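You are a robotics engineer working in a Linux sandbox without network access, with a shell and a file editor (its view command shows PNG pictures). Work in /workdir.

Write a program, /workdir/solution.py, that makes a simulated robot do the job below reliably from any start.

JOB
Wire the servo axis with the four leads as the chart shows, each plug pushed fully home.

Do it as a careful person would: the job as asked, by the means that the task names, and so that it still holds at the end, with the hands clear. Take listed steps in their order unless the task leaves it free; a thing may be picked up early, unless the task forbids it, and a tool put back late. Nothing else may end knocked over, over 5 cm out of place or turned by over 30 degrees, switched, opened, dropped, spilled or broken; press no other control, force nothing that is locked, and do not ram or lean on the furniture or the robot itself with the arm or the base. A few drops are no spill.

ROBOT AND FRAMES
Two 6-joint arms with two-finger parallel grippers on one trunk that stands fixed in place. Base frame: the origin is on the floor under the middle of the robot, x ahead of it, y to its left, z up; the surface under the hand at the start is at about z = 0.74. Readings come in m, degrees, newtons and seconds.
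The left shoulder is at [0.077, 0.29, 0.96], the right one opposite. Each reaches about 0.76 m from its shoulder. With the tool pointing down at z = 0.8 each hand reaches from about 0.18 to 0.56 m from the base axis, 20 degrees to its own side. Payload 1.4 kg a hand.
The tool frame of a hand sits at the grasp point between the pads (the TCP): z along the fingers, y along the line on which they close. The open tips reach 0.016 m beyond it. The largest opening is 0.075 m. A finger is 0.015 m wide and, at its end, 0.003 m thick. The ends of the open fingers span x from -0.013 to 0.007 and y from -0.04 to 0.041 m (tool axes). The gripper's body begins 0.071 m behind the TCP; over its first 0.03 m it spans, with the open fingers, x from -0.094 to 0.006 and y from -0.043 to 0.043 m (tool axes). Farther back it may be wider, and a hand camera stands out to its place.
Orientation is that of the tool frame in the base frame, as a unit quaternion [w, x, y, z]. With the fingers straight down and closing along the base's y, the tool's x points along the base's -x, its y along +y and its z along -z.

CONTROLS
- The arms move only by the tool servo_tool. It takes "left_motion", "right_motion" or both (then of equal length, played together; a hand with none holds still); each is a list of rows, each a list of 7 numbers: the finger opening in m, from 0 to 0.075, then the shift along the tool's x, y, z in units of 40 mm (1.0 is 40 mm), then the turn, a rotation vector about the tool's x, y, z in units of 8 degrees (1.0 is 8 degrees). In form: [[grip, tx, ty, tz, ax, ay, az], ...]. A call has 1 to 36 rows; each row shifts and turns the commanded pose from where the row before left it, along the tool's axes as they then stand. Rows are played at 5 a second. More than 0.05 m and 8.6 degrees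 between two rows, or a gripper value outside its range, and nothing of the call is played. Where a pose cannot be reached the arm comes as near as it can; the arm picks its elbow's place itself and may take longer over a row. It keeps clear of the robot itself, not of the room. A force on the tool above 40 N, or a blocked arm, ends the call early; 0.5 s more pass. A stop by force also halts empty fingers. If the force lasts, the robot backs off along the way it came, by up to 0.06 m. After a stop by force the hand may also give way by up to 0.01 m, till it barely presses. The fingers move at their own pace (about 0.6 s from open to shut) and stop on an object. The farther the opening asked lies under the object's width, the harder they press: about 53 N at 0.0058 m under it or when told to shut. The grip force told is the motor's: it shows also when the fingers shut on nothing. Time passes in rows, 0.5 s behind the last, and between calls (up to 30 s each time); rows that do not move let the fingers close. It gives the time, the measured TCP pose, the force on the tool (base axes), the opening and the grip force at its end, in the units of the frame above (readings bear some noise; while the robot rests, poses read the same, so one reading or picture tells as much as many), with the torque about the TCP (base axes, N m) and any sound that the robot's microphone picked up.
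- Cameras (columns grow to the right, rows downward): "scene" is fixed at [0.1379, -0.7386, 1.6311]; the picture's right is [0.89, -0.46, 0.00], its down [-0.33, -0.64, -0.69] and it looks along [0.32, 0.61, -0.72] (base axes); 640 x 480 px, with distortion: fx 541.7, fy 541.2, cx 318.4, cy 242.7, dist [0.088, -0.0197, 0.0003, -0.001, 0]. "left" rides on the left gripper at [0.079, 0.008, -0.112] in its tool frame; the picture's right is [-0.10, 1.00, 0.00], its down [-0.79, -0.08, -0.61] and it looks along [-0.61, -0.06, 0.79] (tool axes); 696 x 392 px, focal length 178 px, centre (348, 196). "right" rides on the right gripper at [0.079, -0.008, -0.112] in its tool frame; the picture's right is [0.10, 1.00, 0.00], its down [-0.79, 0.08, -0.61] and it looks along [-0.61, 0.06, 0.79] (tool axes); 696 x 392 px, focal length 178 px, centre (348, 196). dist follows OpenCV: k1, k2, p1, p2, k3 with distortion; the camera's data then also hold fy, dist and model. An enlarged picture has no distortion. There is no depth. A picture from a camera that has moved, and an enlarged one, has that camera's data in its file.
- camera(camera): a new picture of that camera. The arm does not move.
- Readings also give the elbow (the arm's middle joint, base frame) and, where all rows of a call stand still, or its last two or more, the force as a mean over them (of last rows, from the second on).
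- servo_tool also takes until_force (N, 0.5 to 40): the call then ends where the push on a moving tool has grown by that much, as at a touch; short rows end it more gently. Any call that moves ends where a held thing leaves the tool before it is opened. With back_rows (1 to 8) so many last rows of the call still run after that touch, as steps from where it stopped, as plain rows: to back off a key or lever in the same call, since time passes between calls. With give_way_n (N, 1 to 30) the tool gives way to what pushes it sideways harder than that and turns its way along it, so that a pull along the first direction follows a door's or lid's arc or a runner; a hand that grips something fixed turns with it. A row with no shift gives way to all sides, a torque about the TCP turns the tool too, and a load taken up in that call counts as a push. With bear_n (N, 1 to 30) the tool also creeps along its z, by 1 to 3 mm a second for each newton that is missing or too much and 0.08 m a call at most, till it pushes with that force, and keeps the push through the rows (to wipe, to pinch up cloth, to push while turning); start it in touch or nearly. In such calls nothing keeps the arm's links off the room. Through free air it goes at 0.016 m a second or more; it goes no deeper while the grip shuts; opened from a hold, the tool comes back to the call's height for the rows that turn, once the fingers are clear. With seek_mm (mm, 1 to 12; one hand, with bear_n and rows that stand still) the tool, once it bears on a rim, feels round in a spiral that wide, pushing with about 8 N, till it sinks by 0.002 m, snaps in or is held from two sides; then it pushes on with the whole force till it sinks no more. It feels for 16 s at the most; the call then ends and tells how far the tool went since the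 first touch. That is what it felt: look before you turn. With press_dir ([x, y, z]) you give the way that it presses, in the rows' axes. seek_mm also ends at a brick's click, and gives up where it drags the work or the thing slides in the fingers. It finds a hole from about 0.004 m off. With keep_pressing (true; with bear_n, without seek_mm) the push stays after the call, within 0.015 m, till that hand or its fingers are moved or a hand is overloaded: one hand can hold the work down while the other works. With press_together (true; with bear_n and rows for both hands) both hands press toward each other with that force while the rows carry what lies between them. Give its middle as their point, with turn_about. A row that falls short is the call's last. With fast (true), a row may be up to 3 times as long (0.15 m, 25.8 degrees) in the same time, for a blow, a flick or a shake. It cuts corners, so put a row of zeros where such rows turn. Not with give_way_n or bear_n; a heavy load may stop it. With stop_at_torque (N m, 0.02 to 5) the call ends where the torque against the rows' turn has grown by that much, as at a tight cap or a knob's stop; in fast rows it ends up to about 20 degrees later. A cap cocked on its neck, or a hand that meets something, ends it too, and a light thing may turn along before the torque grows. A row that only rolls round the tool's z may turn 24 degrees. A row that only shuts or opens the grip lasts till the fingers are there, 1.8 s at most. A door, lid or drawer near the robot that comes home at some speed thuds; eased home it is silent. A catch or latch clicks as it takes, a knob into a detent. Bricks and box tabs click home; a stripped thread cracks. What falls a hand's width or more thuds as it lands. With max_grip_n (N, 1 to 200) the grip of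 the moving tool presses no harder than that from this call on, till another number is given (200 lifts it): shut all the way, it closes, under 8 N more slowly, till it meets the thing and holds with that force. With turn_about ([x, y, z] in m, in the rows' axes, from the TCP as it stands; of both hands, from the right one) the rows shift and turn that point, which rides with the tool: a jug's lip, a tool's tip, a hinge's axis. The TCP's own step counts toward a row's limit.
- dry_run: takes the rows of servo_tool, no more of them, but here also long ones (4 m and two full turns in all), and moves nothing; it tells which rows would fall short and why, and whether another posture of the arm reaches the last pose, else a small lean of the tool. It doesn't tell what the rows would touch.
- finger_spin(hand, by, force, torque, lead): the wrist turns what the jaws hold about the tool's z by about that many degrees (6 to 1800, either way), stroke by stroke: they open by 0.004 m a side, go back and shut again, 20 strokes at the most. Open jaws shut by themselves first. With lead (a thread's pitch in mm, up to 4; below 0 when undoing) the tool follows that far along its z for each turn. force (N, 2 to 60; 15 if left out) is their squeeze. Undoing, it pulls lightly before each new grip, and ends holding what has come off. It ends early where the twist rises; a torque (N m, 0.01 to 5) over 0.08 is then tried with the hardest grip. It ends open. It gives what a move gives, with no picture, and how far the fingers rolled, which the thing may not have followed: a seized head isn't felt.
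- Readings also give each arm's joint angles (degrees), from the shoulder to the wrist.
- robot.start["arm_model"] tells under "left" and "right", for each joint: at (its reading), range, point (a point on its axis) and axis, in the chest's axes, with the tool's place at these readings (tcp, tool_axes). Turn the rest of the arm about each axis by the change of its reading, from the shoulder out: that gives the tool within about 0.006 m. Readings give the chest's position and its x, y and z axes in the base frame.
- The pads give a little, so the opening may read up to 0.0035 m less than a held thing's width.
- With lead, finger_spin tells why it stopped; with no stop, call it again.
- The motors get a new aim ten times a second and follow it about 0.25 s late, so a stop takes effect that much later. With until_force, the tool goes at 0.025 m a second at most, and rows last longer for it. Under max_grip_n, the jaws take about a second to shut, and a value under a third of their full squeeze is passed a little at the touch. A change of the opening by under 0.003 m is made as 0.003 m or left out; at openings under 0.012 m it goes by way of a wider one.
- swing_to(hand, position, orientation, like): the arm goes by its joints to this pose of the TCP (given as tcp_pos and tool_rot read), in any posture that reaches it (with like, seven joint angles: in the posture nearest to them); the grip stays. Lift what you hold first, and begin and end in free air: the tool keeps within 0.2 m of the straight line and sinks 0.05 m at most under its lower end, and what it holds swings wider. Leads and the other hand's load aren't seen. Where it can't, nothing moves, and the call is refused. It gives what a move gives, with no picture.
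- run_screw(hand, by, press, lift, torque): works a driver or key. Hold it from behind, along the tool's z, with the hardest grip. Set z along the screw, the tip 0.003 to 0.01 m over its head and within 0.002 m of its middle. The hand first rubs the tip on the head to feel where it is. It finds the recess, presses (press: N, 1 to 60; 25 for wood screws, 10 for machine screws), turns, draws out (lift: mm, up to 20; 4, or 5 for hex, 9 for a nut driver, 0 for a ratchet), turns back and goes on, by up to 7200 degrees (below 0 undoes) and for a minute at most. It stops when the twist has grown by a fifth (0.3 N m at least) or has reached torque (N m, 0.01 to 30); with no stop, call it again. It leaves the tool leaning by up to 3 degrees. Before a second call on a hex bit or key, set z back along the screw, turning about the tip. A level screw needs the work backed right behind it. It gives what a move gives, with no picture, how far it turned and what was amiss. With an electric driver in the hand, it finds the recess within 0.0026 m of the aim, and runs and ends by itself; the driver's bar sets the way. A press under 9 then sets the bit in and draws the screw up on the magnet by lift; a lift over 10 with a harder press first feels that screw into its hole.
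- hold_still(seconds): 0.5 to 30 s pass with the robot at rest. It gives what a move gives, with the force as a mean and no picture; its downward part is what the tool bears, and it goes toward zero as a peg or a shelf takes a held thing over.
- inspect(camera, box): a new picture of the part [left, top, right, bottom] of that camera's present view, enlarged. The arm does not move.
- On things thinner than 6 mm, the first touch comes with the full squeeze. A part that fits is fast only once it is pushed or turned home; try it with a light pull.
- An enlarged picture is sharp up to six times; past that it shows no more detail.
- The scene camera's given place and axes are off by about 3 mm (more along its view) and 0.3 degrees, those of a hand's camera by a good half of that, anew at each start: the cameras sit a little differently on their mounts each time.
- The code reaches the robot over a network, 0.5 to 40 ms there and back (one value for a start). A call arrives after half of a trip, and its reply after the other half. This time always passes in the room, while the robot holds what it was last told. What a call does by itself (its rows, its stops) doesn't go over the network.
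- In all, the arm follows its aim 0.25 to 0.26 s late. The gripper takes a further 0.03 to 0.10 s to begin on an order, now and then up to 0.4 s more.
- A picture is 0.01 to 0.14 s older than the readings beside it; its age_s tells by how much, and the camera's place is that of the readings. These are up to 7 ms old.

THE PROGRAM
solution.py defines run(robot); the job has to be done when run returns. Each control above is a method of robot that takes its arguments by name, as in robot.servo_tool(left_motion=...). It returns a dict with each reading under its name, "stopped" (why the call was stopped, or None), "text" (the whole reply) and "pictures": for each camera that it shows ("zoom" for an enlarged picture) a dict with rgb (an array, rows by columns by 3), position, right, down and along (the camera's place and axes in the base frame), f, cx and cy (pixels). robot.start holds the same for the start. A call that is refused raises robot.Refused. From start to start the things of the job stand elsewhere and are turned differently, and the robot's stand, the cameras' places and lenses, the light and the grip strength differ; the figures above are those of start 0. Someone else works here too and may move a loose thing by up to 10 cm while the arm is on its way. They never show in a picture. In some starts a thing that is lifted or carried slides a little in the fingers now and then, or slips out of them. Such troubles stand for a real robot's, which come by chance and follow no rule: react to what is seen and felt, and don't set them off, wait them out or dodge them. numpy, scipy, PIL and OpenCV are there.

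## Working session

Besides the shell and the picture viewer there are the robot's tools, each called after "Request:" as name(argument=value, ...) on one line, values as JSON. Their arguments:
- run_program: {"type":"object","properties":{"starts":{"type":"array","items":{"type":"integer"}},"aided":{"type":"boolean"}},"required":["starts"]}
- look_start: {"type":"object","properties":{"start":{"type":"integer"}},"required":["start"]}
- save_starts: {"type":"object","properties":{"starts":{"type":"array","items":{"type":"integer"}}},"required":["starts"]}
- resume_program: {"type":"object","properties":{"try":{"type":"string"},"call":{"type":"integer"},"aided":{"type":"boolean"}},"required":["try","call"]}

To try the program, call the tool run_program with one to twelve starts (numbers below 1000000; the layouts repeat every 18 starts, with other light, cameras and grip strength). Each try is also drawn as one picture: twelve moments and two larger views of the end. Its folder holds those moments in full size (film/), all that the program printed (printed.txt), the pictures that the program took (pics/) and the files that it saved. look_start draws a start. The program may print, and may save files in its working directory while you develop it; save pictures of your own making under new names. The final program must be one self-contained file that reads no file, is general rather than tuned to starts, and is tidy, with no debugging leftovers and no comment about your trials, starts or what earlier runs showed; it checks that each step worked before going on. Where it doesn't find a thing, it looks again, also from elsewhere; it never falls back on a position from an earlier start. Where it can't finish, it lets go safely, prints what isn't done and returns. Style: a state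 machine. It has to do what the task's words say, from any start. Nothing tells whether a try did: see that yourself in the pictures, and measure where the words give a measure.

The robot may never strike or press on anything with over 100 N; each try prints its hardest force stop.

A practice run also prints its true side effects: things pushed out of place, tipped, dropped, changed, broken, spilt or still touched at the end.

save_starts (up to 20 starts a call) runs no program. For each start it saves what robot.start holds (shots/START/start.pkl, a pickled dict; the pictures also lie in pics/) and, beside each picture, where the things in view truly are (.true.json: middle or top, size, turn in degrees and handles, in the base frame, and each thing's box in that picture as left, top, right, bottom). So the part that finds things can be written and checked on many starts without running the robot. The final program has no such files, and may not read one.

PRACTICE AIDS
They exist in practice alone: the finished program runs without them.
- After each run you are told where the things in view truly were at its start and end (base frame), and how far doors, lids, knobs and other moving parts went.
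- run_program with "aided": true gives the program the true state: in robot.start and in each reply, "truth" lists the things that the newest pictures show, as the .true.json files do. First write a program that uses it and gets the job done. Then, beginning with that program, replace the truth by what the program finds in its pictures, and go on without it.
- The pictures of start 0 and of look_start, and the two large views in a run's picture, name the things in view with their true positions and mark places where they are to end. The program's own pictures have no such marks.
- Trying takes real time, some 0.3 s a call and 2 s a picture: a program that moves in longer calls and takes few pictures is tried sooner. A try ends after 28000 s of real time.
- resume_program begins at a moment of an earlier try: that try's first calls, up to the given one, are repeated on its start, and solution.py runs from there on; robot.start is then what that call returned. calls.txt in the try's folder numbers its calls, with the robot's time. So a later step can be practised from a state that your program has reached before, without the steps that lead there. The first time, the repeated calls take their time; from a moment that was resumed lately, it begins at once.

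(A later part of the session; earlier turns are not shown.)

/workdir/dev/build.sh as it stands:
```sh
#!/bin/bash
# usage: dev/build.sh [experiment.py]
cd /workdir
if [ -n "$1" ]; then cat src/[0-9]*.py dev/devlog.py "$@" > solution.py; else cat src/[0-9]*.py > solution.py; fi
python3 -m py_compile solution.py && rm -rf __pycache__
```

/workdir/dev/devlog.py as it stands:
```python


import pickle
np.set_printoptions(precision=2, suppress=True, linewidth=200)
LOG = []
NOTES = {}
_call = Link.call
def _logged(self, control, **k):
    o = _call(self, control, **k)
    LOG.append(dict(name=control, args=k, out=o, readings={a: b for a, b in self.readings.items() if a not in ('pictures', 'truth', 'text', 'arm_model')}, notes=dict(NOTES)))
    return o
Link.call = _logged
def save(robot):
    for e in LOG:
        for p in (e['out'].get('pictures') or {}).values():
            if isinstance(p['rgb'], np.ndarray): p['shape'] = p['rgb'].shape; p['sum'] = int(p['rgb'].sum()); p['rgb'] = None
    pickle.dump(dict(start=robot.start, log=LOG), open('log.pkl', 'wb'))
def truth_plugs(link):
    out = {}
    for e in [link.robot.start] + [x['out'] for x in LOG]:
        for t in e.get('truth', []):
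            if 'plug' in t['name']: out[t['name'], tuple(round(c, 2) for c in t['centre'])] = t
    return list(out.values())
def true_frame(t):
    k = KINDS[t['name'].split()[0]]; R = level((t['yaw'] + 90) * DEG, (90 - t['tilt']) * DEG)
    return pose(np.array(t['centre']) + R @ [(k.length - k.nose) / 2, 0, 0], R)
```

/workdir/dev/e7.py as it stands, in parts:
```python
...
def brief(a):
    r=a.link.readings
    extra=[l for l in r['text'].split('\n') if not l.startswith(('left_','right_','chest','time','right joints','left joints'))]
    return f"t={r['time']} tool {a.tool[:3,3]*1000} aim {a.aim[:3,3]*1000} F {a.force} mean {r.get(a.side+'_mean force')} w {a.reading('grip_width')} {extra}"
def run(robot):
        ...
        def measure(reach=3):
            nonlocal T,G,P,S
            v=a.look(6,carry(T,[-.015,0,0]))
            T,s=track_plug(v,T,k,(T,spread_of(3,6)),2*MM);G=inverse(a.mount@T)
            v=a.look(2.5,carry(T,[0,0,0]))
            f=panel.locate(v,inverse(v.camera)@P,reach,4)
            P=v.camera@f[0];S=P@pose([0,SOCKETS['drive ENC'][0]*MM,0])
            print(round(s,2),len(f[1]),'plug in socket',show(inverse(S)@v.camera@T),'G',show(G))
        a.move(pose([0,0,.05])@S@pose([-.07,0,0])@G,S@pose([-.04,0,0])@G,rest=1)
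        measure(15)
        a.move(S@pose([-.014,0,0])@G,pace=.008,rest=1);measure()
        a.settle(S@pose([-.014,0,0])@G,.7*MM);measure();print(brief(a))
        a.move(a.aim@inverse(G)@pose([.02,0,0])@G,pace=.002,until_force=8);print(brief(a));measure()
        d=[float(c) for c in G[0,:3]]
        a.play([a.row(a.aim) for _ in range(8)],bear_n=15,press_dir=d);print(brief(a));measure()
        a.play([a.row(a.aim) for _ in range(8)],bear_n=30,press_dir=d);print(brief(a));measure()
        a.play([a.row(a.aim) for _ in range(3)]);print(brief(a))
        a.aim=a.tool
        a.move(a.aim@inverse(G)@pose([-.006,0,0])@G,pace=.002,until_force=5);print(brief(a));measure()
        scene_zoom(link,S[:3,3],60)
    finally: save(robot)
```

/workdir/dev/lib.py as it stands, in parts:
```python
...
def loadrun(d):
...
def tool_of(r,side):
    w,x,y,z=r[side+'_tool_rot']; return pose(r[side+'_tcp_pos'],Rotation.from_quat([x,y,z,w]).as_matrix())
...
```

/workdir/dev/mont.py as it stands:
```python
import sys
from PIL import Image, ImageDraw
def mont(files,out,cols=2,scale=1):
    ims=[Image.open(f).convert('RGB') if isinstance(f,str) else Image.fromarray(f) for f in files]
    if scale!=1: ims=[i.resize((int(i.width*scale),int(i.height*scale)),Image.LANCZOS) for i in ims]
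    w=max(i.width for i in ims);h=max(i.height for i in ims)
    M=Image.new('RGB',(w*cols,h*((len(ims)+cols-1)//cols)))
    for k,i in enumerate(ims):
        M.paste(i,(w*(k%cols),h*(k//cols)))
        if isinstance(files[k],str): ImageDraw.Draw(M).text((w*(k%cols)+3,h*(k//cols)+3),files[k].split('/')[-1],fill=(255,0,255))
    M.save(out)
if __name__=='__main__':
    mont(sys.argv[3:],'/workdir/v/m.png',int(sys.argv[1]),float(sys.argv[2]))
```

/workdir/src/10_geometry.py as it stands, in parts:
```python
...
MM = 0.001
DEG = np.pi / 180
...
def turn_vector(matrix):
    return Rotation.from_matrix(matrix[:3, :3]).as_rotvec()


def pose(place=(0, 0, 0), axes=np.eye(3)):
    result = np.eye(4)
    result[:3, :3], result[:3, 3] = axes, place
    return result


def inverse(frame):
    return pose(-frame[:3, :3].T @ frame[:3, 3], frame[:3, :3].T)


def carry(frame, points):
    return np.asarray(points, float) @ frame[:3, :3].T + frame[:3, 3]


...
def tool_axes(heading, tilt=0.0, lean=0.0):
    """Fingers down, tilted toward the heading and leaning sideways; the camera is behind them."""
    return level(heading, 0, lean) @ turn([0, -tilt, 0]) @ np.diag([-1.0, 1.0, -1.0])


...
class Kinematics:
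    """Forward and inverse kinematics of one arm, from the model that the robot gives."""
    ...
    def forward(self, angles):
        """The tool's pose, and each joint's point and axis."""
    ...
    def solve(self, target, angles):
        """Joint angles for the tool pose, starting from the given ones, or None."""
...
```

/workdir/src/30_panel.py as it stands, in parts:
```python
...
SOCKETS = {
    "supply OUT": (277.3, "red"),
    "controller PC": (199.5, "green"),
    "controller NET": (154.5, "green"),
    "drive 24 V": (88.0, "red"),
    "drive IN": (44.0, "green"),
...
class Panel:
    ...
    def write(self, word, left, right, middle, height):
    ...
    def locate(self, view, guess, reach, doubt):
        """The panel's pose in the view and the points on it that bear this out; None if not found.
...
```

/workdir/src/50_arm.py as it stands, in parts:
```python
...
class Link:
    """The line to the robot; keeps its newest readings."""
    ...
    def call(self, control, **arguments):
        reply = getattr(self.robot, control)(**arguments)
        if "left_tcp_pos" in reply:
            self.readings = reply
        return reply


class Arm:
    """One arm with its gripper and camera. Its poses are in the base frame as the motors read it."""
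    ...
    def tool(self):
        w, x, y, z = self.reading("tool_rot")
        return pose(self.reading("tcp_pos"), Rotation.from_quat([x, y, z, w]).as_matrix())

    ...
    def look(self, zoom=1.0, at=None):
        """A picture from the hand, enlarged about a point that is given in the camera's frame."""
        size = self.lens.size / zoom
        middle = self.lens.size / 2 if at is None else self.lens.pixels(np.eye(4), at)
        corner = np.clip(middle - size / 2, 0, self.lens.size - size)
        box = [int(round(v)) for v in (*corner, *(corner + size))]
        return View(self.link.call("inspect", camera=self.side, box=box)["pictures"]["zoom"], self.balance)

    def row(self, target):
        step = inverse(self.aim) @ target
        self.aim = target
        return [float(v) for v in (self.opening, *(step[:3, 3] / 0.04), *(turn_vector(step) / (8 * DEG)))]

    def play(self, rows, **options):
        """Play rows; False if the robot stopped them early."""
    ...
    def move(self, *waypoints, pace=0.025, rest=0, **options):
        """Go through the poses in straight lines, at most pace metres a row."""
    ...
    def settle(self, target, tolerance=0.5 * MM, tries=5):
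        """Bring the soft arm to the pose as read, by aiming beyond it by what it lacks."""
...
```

Request:
run_program(starts=[0], aided=true)

```text
start 0: the program ran to its end; ended at 33 s after 36 calls; force stops 1, the hardest at 40 N; side effects: rig yellow lead a is still touched; picture: runs/011_start0/film.png
truly, at the start (base frame, m): red power lead middle [0.58, 0.233, 0.754]; green network lead middle [0.396, 0.279, 0.743]; green plug middle [0.375, 0.391, 0.747], turned -13.0 degrees; green plug middle [0.463, 0.371, 0.747], turned -13.0 degrees; yellow encoder lead middle [0.437, -0.272, 0.744]; yellow plug middle [0.4, -0.351, 0.747], turned 171.0 degrees; yellow plug middle [0.468, -0.384, 0.747], turned 171.0 degrees; orange motor lead middle [0.659, -0.407, 0.745]; orange plug middle [0.601, -0.471, 0.75], turned 143.0 degrees; orange plug middle [0.673, -0.525, 0.75], turned 143.0 degrees
truly, at the end (base frame, m): red power lead middle [0.58, 0.233, 0.754]; green network lead middle [0.396, 0.279, 0.743]; green plug middle [0.375, 0.391, 0.747], turned -13.0 degrees; green plug middle [0.463, 0.371, 0.747], turned -13.0 degrees; yellow encoder lead middle [0.369, -0.122, 0.765]; yellow plug middle [0.452, -0.122, 0.784], turned -86.0 degrees; yellow plug middle [0.452, -0.182, 0.747], turned -152.0 degrees; orange motor lead middle [0.659, -0.407, 0.745]; orange plug middle [0.601, -0.471, 0.75], turned 143.0 degrees; orange plug middle [0.673, -0.525, 0.75], turned 143.0 degrees; wiring chart middle [0.761, -0.155, 0.873], turned -90.0 degrees
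panel [478.93 -79.41 772.47] [0.2  1.92 0.2 ]
plug 0.9190751445086706 [ 393.01 -364.99  746.47] [  -2.43    1.72 -100.49]
plug 0.9235668789808917 [ 394.44 -366.18  746.74] [ -1.76   1.82 -99.87]
settle True [0.1 0.  0. ]
grip 0.0249
in hand 0.8435374149659864 [-28.25  -0.11  10.08] [ -1.55 134.25   0.44]
0.84 34 plug in socket [-45.3   -1.12  -4.59] [ 0.08  1.32 -0.44] G [-27.9    0.11   9.85] [ -2.25 133.19   0.13]
0.86 32 plug in socket [-15.44   0.16  -0.73] [-0.56 -0.01 -0.09] G [-27.64   0.06   9.84] [ -2.07 133.54   0.52]
0.86 32 plug in socket [-13.61   0.79  -0.22] [-0.16  0.06  0.4 ] G [-27.58   0.06   9.83] [ -2.1  133.53   0.62]
t=24.4 tool [ 440.  -123.3  789.6] aim [ 442.44 -123.62  790.06] F [-1.   0.5 -0.4] mean None w 0.0251 []
t=26.1 tool [ 439.6 -123.2  789.3] aim [ 439.6 -123.2  789.3] F [ 0.8  0.7 -0.3] mean None w 0.0251 ["stopped in row 5 (right hand): the force on the tool changed by as much as was asked; the commanded pose now lies on the row's line, as far along as the tool got"]
0.85 31 plug in socket [-14.     0.53  -0.84] [-0.38  0.52  0.7 ] G [-27.71   0.03   9.87] [ -2.04 133.59   0.6 ]
t=28.4 tool [ 441.7 -124.   790.7] aim [ 439.6 -123.2  789.3] F [-15.1  -2.4  12. ] mean [-13.46, -2.0, 9.79] w 0.0251 []
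0.83 32 plug in socket [-13.56   0.23  -0.08] [-2.02  2.87  1.18] G [-27.64   0.05   9.86] [ -2.09 133.62   0.66]
t=30.8 tool [ 436.7 -126.2  793.4] aim [ 436.7 -126.2  793.4] F [0.2 1.  0.8] mean [-25.66, -3.16, 21.07] w 0.0251 ['stops so far: 1, the hardest at 40 N', 'stopped in row 8 (right hand): the force on the tool passed its limit at 40 N (the readings are from after the stop); the commanded pose is now the measured one']
0.71 33 plug in socket [-16.42  -0.92   0.58] [-4.74  8.55  2.39] G [-27.44   0.09   9.79] [ -2.4  133.64   0.74]
t=32.1 tool [ 441.2 -123.8  795.5] aim [ 436.7 -126.2  793.4] F [-1.4  0.2  0.7] mean [-0.93, -0.21, 1.27] w 0.0251 ['stops so far: 1, the hardest at 40 N']
t=33.2 tool [ 438.2 -123.6  793.1] aim [ 435.29 -124.01  796.52] F [ 1.6 -0.2  0. ] mean None w 0.0251 ['stops so far: 1, the hardest at 40 N']
0.71 33 plug in socket [-16.14  -0.7   -0.61] [-4.22  7.97  2.17] G [-27.37   0.09   9.75] [ -2.46 133.54   0.76]
```

```bash
cd /workdir && python3 - <<'E'
p='/workdir/dev/e7.py';s=open(p).read()
i=s.index("        a.move(a.aim@inverse(G)@pose([.02,0,0])@G,pace=.002,until_force=8)")
s=s[:i]+'''        L.move(pose([.40,.20,.92],tool_axes(-50*DEG,20*DEG)),pose([.44,.04,.85],tool_axes(-85*DEG,40*DEG)),rest=2)
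        def side(): L.look(6,carry(inverse(L.tool@L.mount)@S,[-.02,0,0]))
        side()
        a.move(a.aim@inverse(G)@pose([.02,0,0])@G,pace=.002,until_force=6);print(brief(a));measure();side()
        d=[float(c) for c in G[0,:3]]
        a.play([a.row(a.aim) for _ in range(4)],bear_n=6,press_dir=d);print(brief(a));measure();side()
        a.play([a.row(a.aim) for _ in range(8)],bear_n=20,press_dir=d,seek_mm=3);print(brief(a));measure();side()
        a.play([a.row(a.aim) for _ in range(3)]);print(brief(a))
    finally: save(robot)
'''
open('/workdir/dev/e9.py','w').write(s)
E
dev/build.sh dev/e9.py
```

```text
(no output)
```

Request:
run_program(starts=[0], aided=true)

```text
start 0: the program ran to its end; ended at 51 s after 41 calls; force stops 0; side effects: rig yellow lead a is still touched; picture: runs/012_start0/film.png
truly, at the start (base frame, m): red power lead middle [0.58, 0.233, 0.754]; green network lead middle [0.396, 0.279, 0.743]; green plug middle [0.375, 0.391, 0.747], turned -13.0 degrees; green plug middle [0.463, 0.371, 0.747], turned -13.0 degrees; yellow encoder lead middle [0.437, -0.272, 0.744]; yellow plug middle [0.4, -0.351, 0.747], turned 171.0 degrees; yellow plug middle [0.468, -0.384, 0.747], turned 171.0 degrees; orange motor lead middle [0.659, -0.407, 0.745]; orange plug middle [0.601, -0.471, 0.75], turned 143.0 degrees; orange plug middle [0.673, -0.525, 0.75], turned 143.0 degrees
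truly, at the end (base frame, m): red power lead middle [0.58, 0.233, 0.754]; green network lead middle [0.396, 0.279, 0.743]; green plug middle [0.375, 0.391, 0.747], turned -13.0 degrees; green plug middle [0.463, 0.371, 0.747], turned -13.0 degrees; yellow encoder lead middle [0.372, -0.122, 0.772]; yellow plug middle [0.457, -0.123, 0.789], turned -86.0 degrees; yellow plug middle [0.442, -0.193, 0.748], turned -163.0 degrees; orange motor lead middle [0.659, -0.407, 0.745]; orange plug middle [0.601, -0.471, 0.75], turned 143.0 degrees; orange plug middle [0.673, -0.525, 0.75], turned 143.0 degrees; wiring chart middle [0.761, -0.155, 0.873], turned -90.0 degrees
panel [478.52 -78.75 772.69] [0.2  1.86 0.33]
plug 0.896551724137931 [ 393.   -365.15  746.38] [  -2.43    1.5  -100.34]
plug 0.9554140127388535 [ 394.55 -365.95  746.65] [ -1.59   1.8  -99.79]
settle True [-2.   0.   0.4]
grip 0.0253
in hand 0.8378378378378378 [-27.92  -0.07   8.96] [ -2.17 135.02   0.58]
0.75 33 plug in socket [-44.16  -0.23  -4.24] [-0.96  1.05 -0.8 ] G [-28.14  -0.26   8.83] [ -3.06 134.2    1.41]
0.84 31 plug in socket [-14.62  -0.13  -0.65] [-0.35  0.17  0.07] G [-28.28  -0.3    8.92] [ -2.9  134.47   1.53]
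0.84 31 plug in socket [-12.59   0.64   0.8 ] [ 0.24 -0.08 -0.11] G [-28.27  -0.3    8.92] [ -2.91 134.5    1.56]
t=27.9 tool [ 440.2 -123.3  789.7] aim [ 437.94 -125.72  788.36] F [-0.5 -1.1  0.3] mean None w 0.0253 []
t=34.7 tool [ 440.7 -123.6  790.1] aim [ 440.7 -123.6  790.1] F [-0.6 -0.2  0.7] mean None w 0.0253 ["stopped in row 5 (right hand): the force on the tool changed by as much as was asked; the commanded pose now lies on the row's line, as far along as the tool got"]
0.83 31 plug in socket [-12.66   0.39   1.01] [0.02 0.65 0.25] G [-28.02  -0.23   8.84] [ -2.7  134.42   1.48]
t=36.2 tool [ 441.7 -124.4  790.5] aim [ 440.7 -123.6  790.1] F [-7.  -2.3  4.5] mean [-6.77, -1.44, 4.27] w 0.0253 []
0.85 31 plug in socket [-12.36   0.13   1.07] [-0.64  1.36  0.55] G [-27.9   -0.2    8.81] [ -2.65 134.42   1.45]
t=49.6 tool [ 444.6 -126.1  798.3] aim [ 444.6 -126.1  798.3] F [ 1.5  0.  -0.8] mean [-11.61, -1.45, 7.63] w 0.0253 ['the right tool went since the first touch: [0.0041, -0.0021, 0.0064]', 'stopped in row 8 (right hand): it sank and bears again, or is held from two sides; the commanded pose is now the measured one']
0.77 32 plug in socket [-10.59  -1.52   3.51] [-0.86 11.83  2.25] G [-27.42  -0.14   8.75] [ -2.59 134.72   1.25]
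t=50.9 tool [ 444.6 -126.1  798.1] aim [ 444.6 -126.1  798.3] F [-0.8  0.1  0.8] mean [-0.15, 0.53, 0.87] w 0.0253 []
```

```bash
cd /workdir && python3 dev/mont.py 2 1 $(ls runs/012_start0/pics/*zoom.png | tail -n 10| sed -n '1p;4p;5p;7p;8p;10p')
```

```text
(no output)
```

View /workdir/v/m.png

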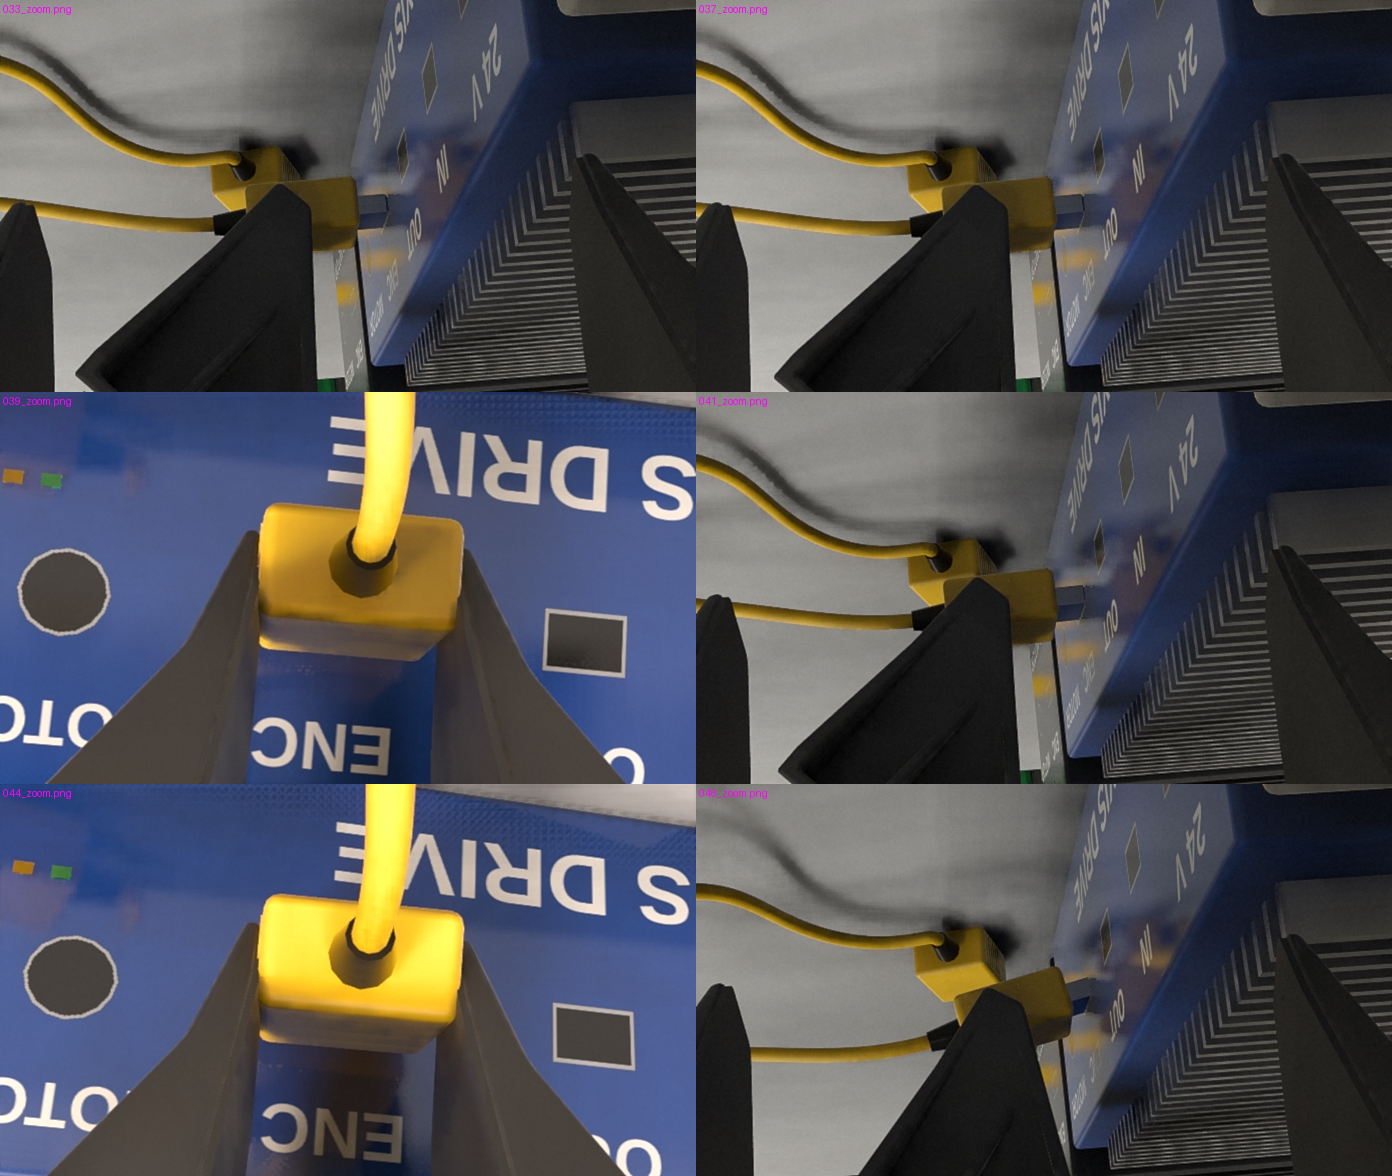

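```bash
cd /workdir && python3 - <<'E'
exec(open('/workdir/dev/lib.py').read())
ims=[]
for f in ('033','037','041','046'):
    im=np.array(Image.open(f'runs/012_start0/pics/{f}_zoom.png').convert('RGB'))[150:270,300:460]
    im=((im/255)**.6*255).astype(np.uint8)
    ims.append(cv2.resize(im,None,fx=4.5,fy=4.5,interpolation=cv2.INTER_CUBIC)[::-1,::-1].copy())
mont(ims,'v/m.png',2)
E
```

```text
(no output)
```

View /workdir/v/m.png

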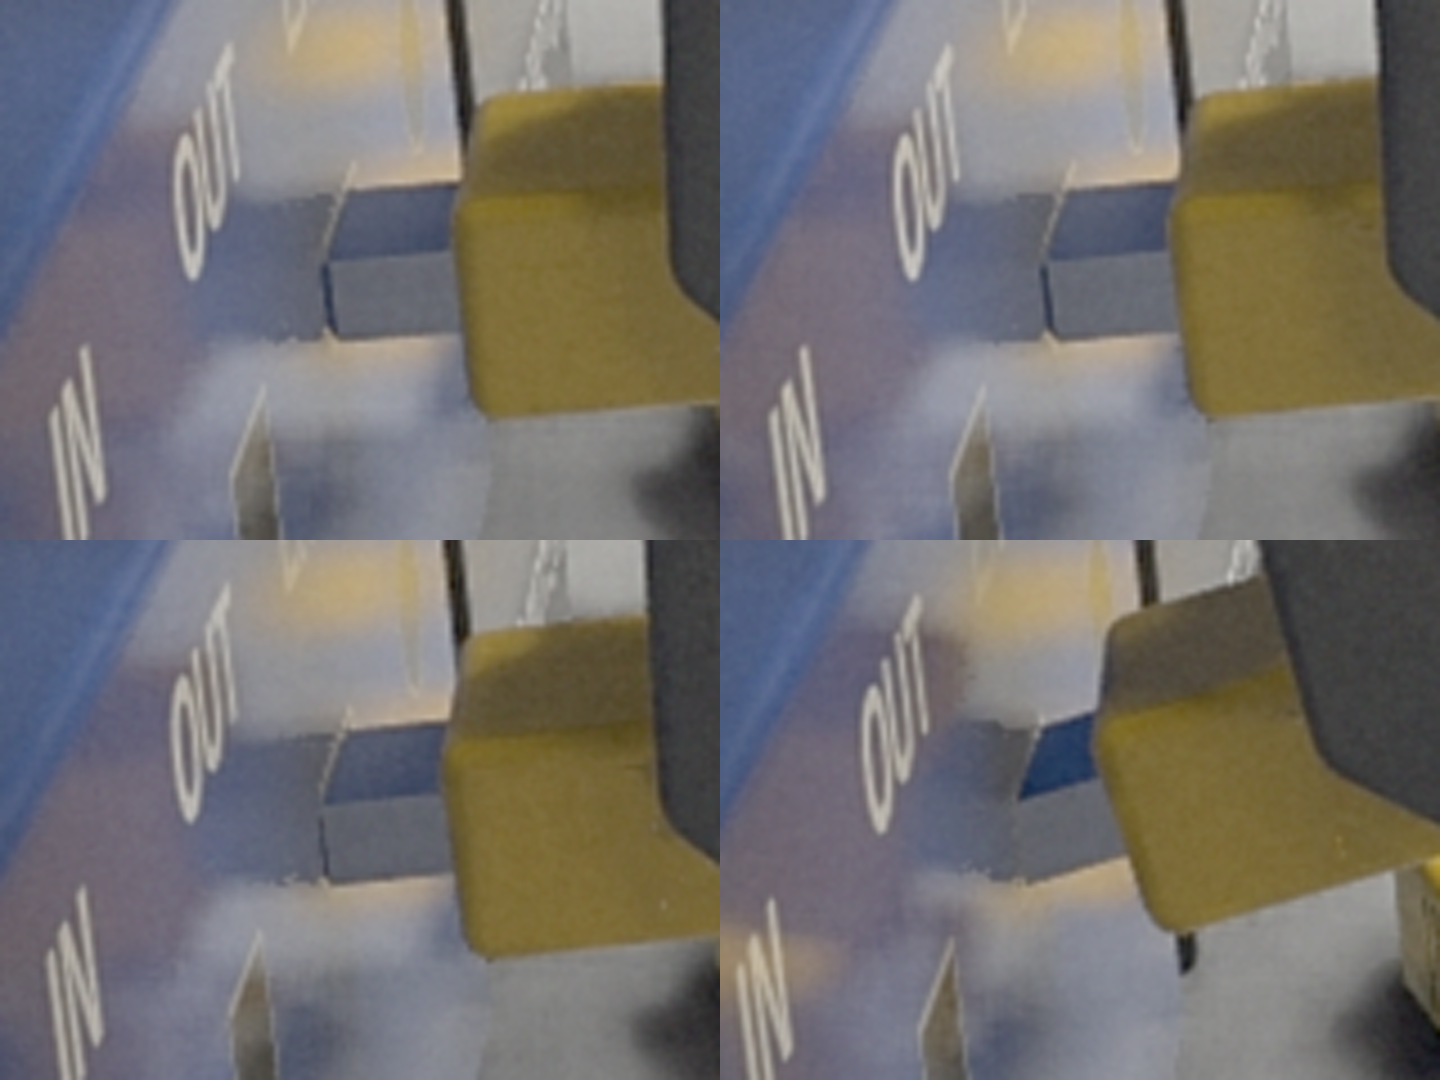

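```bash
cd /workdir
cat > dev/e10.py <<'E'


def run(robot):
    link=Link(robot);L,R=[Arm(link,s) for s in('left','right')]
    try:
        for a in (L,R):
            a.opening=0.0
            T=pose([.36,a.sign*.12,.80],tool_axes(0,30*DEG))
            a.move(T,rest=1)
            a.move(pose([0,0,-.08])@T,pace=.004,until_force=5)
            T=a.aim;print(a.side,'touch',T[:3,3]*1000,link.readings['stopped'])
            for d in ([0,0,-2],[0,0,-4],[0,0,-7],[6,0,-7],[-6,0,-7],[0,0,-7],[0,8,-7],[0,-8,-7],[0,0,-7],[0,0,3]):
                NOTES['aim']=(a.side,pose(np.array(d)*MM)@T)
                a.move(pose(np.array(d)*MM)@T,pace=.003,rest=4)
                print(d,(a.tool[:3,3]-T[:3,3])*1000,link.readings[a.side+'_mean force'],link.readings['stopped'])
                if d==[0,0,-7] : 
                    link.call('hold_still',seconds=3);print('   hold',(a.tool[:3,3]-T[:3,3])*1000,a.force)
            NOTES.clear()
            a.move(pose([.3,a.sign*.3,.95],tool_axes(0)))
    finally: save(robot)
E
dev/build.sh dev/e10.py
```

```text
(no output)
```

Request:
run_program(starts=[0,4,9], aided=true)

```text
start 0: the program ran to its end; ended at 78 s after 32 calls; force stops 0; side effects: none; picture: runs/013_start0/film.png
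truly, at the start (base frame, m): red power lead middle [0.58, 0.233, 0.754]; green network lead middle [0.396, 0.279, 0.743]; green plug middle [0.375, 0.391, 0.747], turned -13.0 degrees; green plug middle [0.463, 0.371, 0.747], turned -13.0 degrees; yellow encoder lead middle [0.437, -0.272, 0.744]; yellow plug middle [0.4, -0.351, 0.747], turned 171.0 degrees; yellow plug middle [0.468, -0.384, 0.747], turned 171.0 degrees; orange motor lead middle [0.659, -0.407, 0.745]; orange plug middle [0.601, -0.471, 0.75], turned 143.0 degrees; orange plug middle [0.673, -0.525, 0.75], turned 143.0 degrees
truly, at the end (base frame, m): red power lead middle [0.58, 0.233, 0.754]; green network lead middle [0.396, 0.279, 0.743]; green plug middle [0.375, 0.391, 0.747], turned -13.0 degrees; green plug middle [0.463, 0.371, 0.747], turned -13.0 degrees; yellow encoder lead middle [0.437, -0.272, 0.744]; yellow plug middle [0.4, -0.351, 0.747], turned 171.0 degrees; yellow plug middle [0.468, -0.384, 0.747], turned 171.0 degrees; orange motor lead middle [0.659, -0.407, 0.745]; orange plug middle [0.601, -0.471, 0.75], turned 143.0 degrees; orange plug middle [0.673, -0.525, 0.75], turned 143.0 degrees
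left touch [360.2 120.  752.6] stopped in row 15 (left hand): the force on the tool changed by as much as was asked; the commanded pose now lies on the row's line, as far along as the tool got
[0, 0, -2] [ 0.  -0.1 -0.2] [-1.96, 1.24, 3.68] None
[0, 0, -4] [-0.1 -0.1 -0.3] [-2.28, 0.94, 6.46] None
[0, 0, -7] [ 0.5  0.5 -0.5] [-4.86, 2.2, 10.95] None
   hold [ 0.5  0.5 -0.5] [-5.1  2.  10.5]
[6, 0, -7] [ 0.9  0.8 -0.3] [-6.93, 1.75, 11.17] None
[-6, 0, -7] [-0.6 -0.4 -0.7] [-3.0, 1.27, 10.22] None
[0, 0, -7] [ 0.3  0.4 -0.5] [-4.04, 1.56, 6.37] None
   hold [ 0.4  0.4 -0.6] [-4.5  2.5  8.4]
[0, 8, -7] [ 0.7  1.5 -0.7] [-3.37, -0.94, 8.51] None
[0, -8, -7] [-0.9 -1.9 -0.4] [-5.2, 3.71, 11.04] None
[0, 0, -7] [ 0.2  0.1 -0.7] [-3.58, 0.26, 10.28] None
   hold [ 0.2  0.1 -0.7] [-3.7  1.1  9.3]
[0, 0, 3] [-0.2  1.2  0.1] [0.72, -1.05, -0.67] None
right touch [ 360.2 -119.8  753.6] stopped in row 14 (right hand): the force on the tool changed by as much as was asked; the commanded pose now lies on the row's line, as far along as the tool got
[0, 0, -2] [ 0.   0.  -0.1] [-0.58, -0.24, 2.37] None
[0, 0, -4] [ 0.1 -0.2 -0.3] [-1.64, -1.05, 5.23] None
[0, 0, -7] [ 0.2 -0.3 -0.4] [-3.35, -1.2, 8.52] None
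   hold [ 0.2 -0.3 -0.4] [-2.1 -1.6  7.9]
[6, 0, -7] [ 0.9 -0.8 -0.5] [-4.03, -1.34, 6.24] None
[-6, 0, -7] [-0.7  0.4 -0.5] [-0.66, -0.64, 5.5] None
[0, 0, -7] [ 0.5 -0.7 -0.7] [-3.86, -1.69, 6.72] None
   hold [ 0.5 -0.7 -0.7] [-3.9 -1.5  7.1]
[0, 8, -7] [-0.4  1.2 -0.4] [-3.4, -2.67, 6.95] None
[0, -8, -7] [ 1.  -1.6 -0.3] [-3.17, 1.07, 8.08] None
[0, 0, -7] [-0.2 -0.2 -0.3] [-3.33, -2.17, 6.54] None
   hold [-0.1 -0.2 -0.3] [-3.6 -1.9  8. ]
[0, 0, 3] [-1.3 -1.2  0.9] [0.86, 0.51, -0.98] None

start 4: the program ran to its end; ended at 78 s after 32 calls; force stops 0; side effects: none; picture: runs/013_start4/film.png
truly, at the start (base frame, m): red power lead middle [0.612, 0.357, 0.744]; red plug middle [0.636, 0.466, 0.748], turned -36.0 degrees; red plug middle [0.709, 0.414, 0.748], turned -36.0 degrees; green network lead middle [0.422, 0.212, 0.743]; green plug middle [0.403, 0.324, 0.747], turned -13.0 degrees; green plug middle [0.491, 0.303, 0.747], turned -16.0 degrees; yellow encoder lead middle [0.408, -0.4, 0.744]; yellow plug middle [0.335, -0.49, 0.747], turned 170.0 degrees; yellow plug middle [0.424, -0.506, 0.747], turned 170.0 degrees; orange motor lead middle [0.544, -0.318, 0.745]; orange plug middle [0.438, -0.373, 0.75], turned 162.0 degrees; orange plug middle [0.525, -0.399, 0.75], turned 163.0 degrees
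truly, at the end (base frame, m): red power lead middle [0.612, 0.357, 0.744]; red plug middle [0.636, 0.466, 0.748], turned -36.0 degrees; red plug middle [0.709, 0.414, 0.748], turned -36.0 degrees; green network lead middle [0.422, 0.212, 0.743]; green plug middle [0.403, 0.324, 0.747], turned -13.0 degrees; green plug middle [0.491, 0.303, 0.747], turned -16.0 degrees; yellow encoder lead middle [0.408, -0.4, 0.744]; yellow plug middle [0.335, -0.49, 0.747], turned 170.0 degrees; yellow plug middle [0.424, -0.506, 0.747], turned 170.0 degrees; orange motor lead middle [0.544, -0.318, 0.745]; orange plug middle [0.438, -0.373, 0.75], turned 162.0 degrees; orange plug middle [0.525, -0.399, 0.75], turned 163.0 degrees
left touch [360.3 119.5 758. ] stopped in row 13 (left hand): the force on the tool changed by as much as was asked; the commanded pose now lies on the row's line, as far along as the tool got
[0, 0, -2] [-0.1 -0.1 -0.1] [-0.55, 0.11, 2.72] None
[0, 0, -4] [-0.1  0.  -0.2] [-1.27, 0.67, 4.6] None
[0, 0, -7] [-0.1  0.1 -0.4] [-3.16, 1.17, 9.19] None
   hold [-0.1  0.1 -0.4] [-2.5 -0.2  9. ]
[6, 0, -7] [ 0.8  0.7 -0.5] [-5.74, 1.71, 9.85] None
[-6, 0, -7] [-1.1 -0.8 -0.5] [-0.2, 0.39, 5.08] None
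[0, 0, -7] [-0.3  0.5 -0.6] [-3.79, 1.37, 7.13] None
   hold [-0.3  0.5 -0.6] [-4.5  0.9  7.7]
[0, 8, -7] [ 0.3  1.9 -0.5] [-2.68, -1.03, 6.97] None
[0, -8, -7] [ 0.  -3.  -0.3] [-2.16, 2.58, 5.48] None
[0, 0, -7] [ 1.  -1.1 -0.5] [-2.52, 0.04, 7.31] None
   hold [ 1.  -1.1 -0.5] [-2.   0.1  7.3]
[0, 0, 3] [0.1 0.6 2. ] [0.43, -0.34, -0.82] None
right touch [ 361.4 -120.   764. ] stopped in row 12 (right hand): the force on the tool changed by as much as was asked; the commanded pose now lies on the row's line, as far along as the tool got
[0, 0, -2] [-0.3  0.4 -0.2] [-1.17, -0.66, 3.35] None
[0, 0, -4] [-0.4  0.5 -0.4] [-1.2, -0.36, 5.54] None
[0, 0, -7] [-0.6  0.4 -0.5] [-2.31, -1.18, 7.54] None
   hold [-0.6  0.4 -0.5] [-2.3 -0.9  6.6]
[6, 0, -7] [ 0.8 -0.6 -0.7] [-4.37, -1.41, 7.43] None
[-6, 0, -7] [-1.4  1.4 -0.2] [0.34, -0.16, 5.51] None
[0, 0, -7] [-0.1 -0.2 -0.4] [-3.74, -1.23, 6.57] None
   hold [-0.1 -0.2 -0.4] [-3.6 -1.1  7.3]
[0, 8, -7] [-1.3  2.6 -0.7] [-2.04, -2.74, 4.69] None
[0, -8, -7] [ 0.1 -1.  -0.1] [-1.91, 1.44, 5.98] None
[0, 0, -7] [-0.9  1.1 -0.3] [-2.69, -1.79, 6.74] None
   hold [-0.9  1.1 -0.3] [-2.3 -1.4  7.4]
[0, 0, 3] [-2.7 -0.5  1.6] [0.53, 0.37, -1.38] None

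start 9: the program ran to its end; ended at 81 s after 32 calls; force stops 0; side effects: none; picture: runs/013_start9/film.png
truly, at the start (base frame, m): red power lead middle [0.601, 0.341, 0.744]; red plug middle [0.532, 0.429, 0.748], turned 14.0 degrees; red plug middle [0.619, 0.451, 0.748], turned 14.0 degrees; green network lead middle [0.412, 0.292, 0.743]; green plug middle [0.323, 0.362, 0.747], turned 28.0 degrees; green plug middle [0.402, 0.405, 0.747], turned 28.0 degrees; yellow encoder lead middle [0.376, -0.241, 0.743]; yellow plug middle [0.365, -0.352, 0.747], turned -162.0 degrees; yellow plug middle [0.451, -0.324, 0.747], turned -162.0 degrees; orange motor lead middle [0.565, -0.348, 0.745]; orange plug middle [0.54, -0.457, 0.75], turned -169.0 degrees; orange plug middle [0.628, -0.441, 0.75], turned -170.0 degrees
truly, at the end (base frame, m): red power lead middle [0.601, 0.341, 0.744]; red plug middle [0.532, 0.429, 0.748], turned 14.0 degrees; red plug middle [0.619, 0.451, 0.748], turned 14.0 degrees; green network lead middle [0.412, 0.292, 0.743]; green plug middle [0.323, 0.362, 0.747], turned 28.0 degrees; green plug middle [0.402, 0.405, 0.747], turned 28.0 degrees; yellow encoder lead middle [0.376, -0.241, 0.743]; yellow plug middle [0.365, -0.352, 0.747], turned -162.0 degrees; yellow plug middle [0.451, -0.324, 0.747], turned -162.0 degrees; orange motor lead middle [0.565, -0.348, 0.745]; orange plug middle [0.54, -0.457, 0.75], turned -169.0 degrees; orange plug middle [0.628, -0.441, 0.75], turned -170.0 degrees
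left touch [359.9 119.8 750.9] stopped in row 15 (left hand): the force on the tool changed by as much as was asked; the commanded pose now lies on the row's line, as far along as the tool got
[0, 0, -2] [ 0.1  0.2 -0.1] [-1.52, 0.62, 4.43] None
[0, 0, -4] [-0.1 -0.1 -0.2] [-2.38, 0.95, 6.43] None
[0, 0, -7] [ 0.   0.1 -0.3] [-3.73, 2.11, 9.52] None
   hold [ 0.   0.1 -0.3] [-3.1  2.1 10.6]
[6, 0, -7] [ 0.8  0.9 -0.4] [-6.62, 2.46, 11.06] None
[-6, 0, -7] [-0.7 -0.5 -0.6] [-0.56, 0.81, 5.18] None
[0, 0, -7] [ 0.6  0.8 -0.5] [-5.64, 1.7, 9.2] None
   hold [ 0.6  0.8 -0.5] [-5.3  1.2  9.7]
[0, 8, -7] [ 1.   1.4 -0.5] [-4.79, -0.25, 10.81] None
[0, -8, -7] [-0.3 -1.5 -0.3] [-4.98, 3.49, 10.22] None
[0, 0, -7] [ 0.4  0.3 -0.3] [-4.77, 1.17, 11.88] None
   hold [ 0.4  0.3 -0.3] [-4.   1.1 11.4]
[0, 0, 3] [0.8 0.4 1.2] [0.72, -0.95, -0.9] None
right touch [ 361.7 -119.7  761.9] stopped in row 12 (right hand): the force on the tool changed by as much as was asked; the commanded pose now lies on the row's line, as far along as the tool got
[0, 0, -2] [ 0.   0.4 -0.2] [-0.6, -0.07, 4.84] None
[0, 0, -4] [ 0.   0.2 -0.5] [-2.1, -0.66, 5.92] None
[0, 0, -7] [ 0.   0.2 -0.8] [-1.94, -0.41, 8.39] None
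   hold [ 0.   0.2 -0.8] [-1.5 -0.8  7.8]
[6, 0, -7] [ 0.7 -0.7 -1.3] [-5.13, -0.73, 9.01] None
[-6, 0, -7] [-1.1  1.  -0.6] [-0.32, -0.19, 5.53] None
[0, 0, -7] [-0.1 -0.2 -1. ] [-3.67, -1.21, 7.02] None
   hold [-0.1 -0.2 -1. ] [-3.  -0.4  7.9]
[0, 8, -7] [-1.   2.3 -1.3] [-2.6, -2.7, 7.28] None
[0, -8, -7] [ 0.5 -1.4 -0.7] [-2.81, 1.22, 7.68] None
[0, 0, -7] [-0.3  0.6 -0.8] [-2.92, -1.97, 7.13] None
   hold [-0.3  0.6 -0.8] [-2.8 -2.   7.7]
[0, 0, 3] [-2.  -1.1  0.1] [0.2, 0.13, -1.08] None
```

```bash
cd /workdir && cat > dev/t_stiff.py <<'E'
exec(open('/workdir/dev/lib.py').read())
for st in (0,4,9):
  s,log=loadrun(f'/workdir/runs/013_start{st}')
  for side in('left','right'):
    k=Kinematics(s['arm_model'][side],pose(s['chest position']));A=[];B=[]
    for e in log:
        if e['notes'].get('aim',[0])[0]!=side: continue
        r=e['readings'];T=tool_of(r,side);aim=e['notes']['aim'][1];q=np.radians(r[side+'_joint angles'])[k.used]
        t,p,ax=k.forward(q);J=np.c_[np.cross(ax,t[:3,3]-p),ax].T
        dq=np.linalg.solve(J,np.r_[aim[:3,3]-T[:3,3],turn_vector(aim[:3,:3]@T[:3,:3].T)])
        tau=-J.T@np.r_[r[side+'_wrist_force'],r[side+'_wrist_torque']]
        A.append(dq);B.append(tau)
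    A=np.array(A);B=np.array(B)
    out=[]
    for j in range(6):
        c=np.linalg.lstsq(np.c_[A[:,j],np.ones(len(A))],B[:,j],rcond=None)[0]
        out.append(f"{c[0]:.0f}({c[1]:.2f},rng {np.ptp(A[:,j])/DEG:.1f},res {np.std(B[:,j]-A[:,j]*c[0]):.2f})")
    print(st,side,*out)
    if st==0 and side=='left': print(np.c_[A/DEG,B])
E
python3 dev/t_stiff.py
```

```text
0 left 22(-0.13,rng 0.6,res 0.20) 59(0.88,rng 2.2,res 0.49) 84(-0.06,rng 0.9,res 0.42) 19(0.03,rng 3.3,res 0.22) 12(0.01,rng 2.0,res 0.06) 10(0.01,rng 1.1,res 0.04)
[[-0.01  0.36  0.06 -0.43 -0.01 -0.01 -0.01  0.88 -0.06 -0.19 -0.02 -0.02]
 [-0.03  0.76  0.09 -0.86 -0.01 -0.02 -0.12  1.52  0.26 -0.13 -0.05  0.04]
 [-0.01  1.29  0.22 -1.52 -0.23  0.16 -0.46  2.39 -0.13 -0.51  0.01  0.05]
 [-0.01  1.28  0.22 -1.5  -0.2   0.28 -0.26  2.38 -0.14 -0.5  -0.11  0.02]
 [-0.49  1.7  -0.11 -2.46 -0.19  0.25 -0.45  2.27 -0.91 -1.01 -0.03  0.08]
 [ 0.04  0.79  0.57 -0.54 -0.74  0.71 -0.28  2.76  0.92  0.11 -0.12  0.08]
 [-0.33  1.36 -0.18 -0.85 -0.8   0.27  0.02  1.54 -0.38 -0.49 -0.2   0.07]
 [-0.32  1.33 -0.16 -0.83 -0.8   0.28 -0.01  1.74 -0.48 -0.57 -0.19  0.05]
 [-0.6   1.03  0.4  -0.73  0.42 -0.12 -0.58  2.06  0.5  -0.06  0.1  -0.01]
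 [-0.11  1.47 -0.15 -1.93 -1.55  0.95  0.22  2.22 -0.5  -0.72 -0.38  0.21]
 [-0.5   1.18  0.16 -1.32 -1.08  0.23 -0.34  2.92  1.06  0.09 -0.16  0.07]
 [-0.5   1.18  0.16 -1.32 -1.08  0.23 -0.31  2.25  0.27 -0.27 -0.14  0.07]
 [-0.06 -0.52 -0.29  0.85 -0.38  0.26 -0.19  0.05  0.25  0.15  0.05 -0.05]]
0 right 61(0.02,rng 0.9,res 0.22) 56(0.25,rng 2.0,res 0.42) 47(0.12,rng 1.1,res 0.25) 14(-0.08,rng 2.4,res 0.15) 12(-0.04,rng 1.2,res 0.13) 5(0.05,rng 1.2,res 0.04)
4 left 56(-0.08,rng 0.8,res 0.20) 68(0.27,rng 1.9,res 0.37) 56(0.47,rng 0.8,res 0.32) 12(0.04,rng 2.4,res 0.19) 13(0.02,rng 1.3,res 0.11) 12(0.02,rng 0.8,res 0.04)
4 right 75(0.20,rng 0.8,res 0.17) 43(0.36,rng 1.6,res 0.39) 57(0.41,rng 1.1,res 0.24) 10(-0.08,rng 2.5,res 0.22) 12(-0.03,rng 1.3,res 0.11) 10(0.03,rng 0.9,res 0.02)
9 left 46(0.03,rng 0.9,res 0.22) 64(0.96,rng 2.4,res 0.41) 47(0.07,rng 1.1,res 0.26) 17(0.14,rng 2.2,res 0.19) 4(-0.04,rng 1.5,res 0.14) 6(0.02,rng 1.4,res 0.04)
9 right 63(0.01,rng 0.8,res 0.15) 55(0.57,rng 2.1,res 0.17) 25(0.40,rng 1.0,res 0.31) 15(-0.01,rng 1.7,res 0.17) 12(-0.04,rng 1.4,res 0.11) 5(0.01,rng 0.9,res 0.04)
```

```bash
cd /workdir
python3 - <<'E'
p='/workdir/dev/e7.py';s=open(p).read()
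i=s.index("        a.move(a.aim@inverse(G)@pose([.02,0,0])@G,pace=.002,until_force=8)")
s=s[:i]+'''        K=np.array([80,80,80,10,10,10.])
        def loaded(target,force,q):
            t,pts,ax=a.kinematics.forward(q)
            at=carry(t@inverse(G),[0,0,0])
            dq=np.sum(ax*np.cross(at-pts,force),axis=1)/K
            return a.kinematics.forward(q+dq)[0]@inverse(t)@target
        def where():
            nonlocal P,S
            v=a.look(2.5,carry(T,[0,0,0]))
            P=v.camera@panel.locate(v,inverse(v.camera)@P,3,4)[0];S=P@pose([0,SOCKETS['drive ENC'][0]*MM,0])
            X=inverse(S)@v.camera@T
            return np.r_[carry(X,[.012,0,0])*1000,turn_vector(X)/DEG]
        for dy,dz in [(0,0),(0,.7),(0,1.4),(0,-.7),(0,-1.4),(.7,0),(1.4,0),(-.7,0),(-1.4,0),(0,.5),(0,2.2),(2.2,.5)]:
            goal=S@pose([-.0145,dy*MM,dz*MM])@G
            a.move(goal,pace=.004,rest=1);a.settle(goal,.7*MM,3);w0=where();back=a.aim;q=a.angles
            fwd=pose(S[:3,0]*.004)@a.aim
            a.move(fwd,pace=.002,rest=1);r1=(inverse(S)@a.tool@inverse(G))[:3,3]*1000
            a.move(*[loaded(fwd,S[:3,0]*f,q) for f in(1,2,3,4)],rest=3);w1=where()
            print((dy,dz),'before',w0[:3],'touch',r1,'after',w1,'F',link.readings['right_mean force'],link.readings['stopped'],[l for l in link.readings['text'].split('\\n') if 'sound' in l or 'click' in l])
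            a.move(fwd,pose(-S[:3,0]*.004)@back,pace=.005,rest=1)
            if (inverse(S)@a.tool@inverse(G))[0,3]>-.0135: print('stuck',brief(a));break
        measure()
    finally: save(robot)
'''
open('/workdir/dev/e11.py','w').write(s)
E
dev/build.sh dev/e11.py
```

```text
(no output)
```

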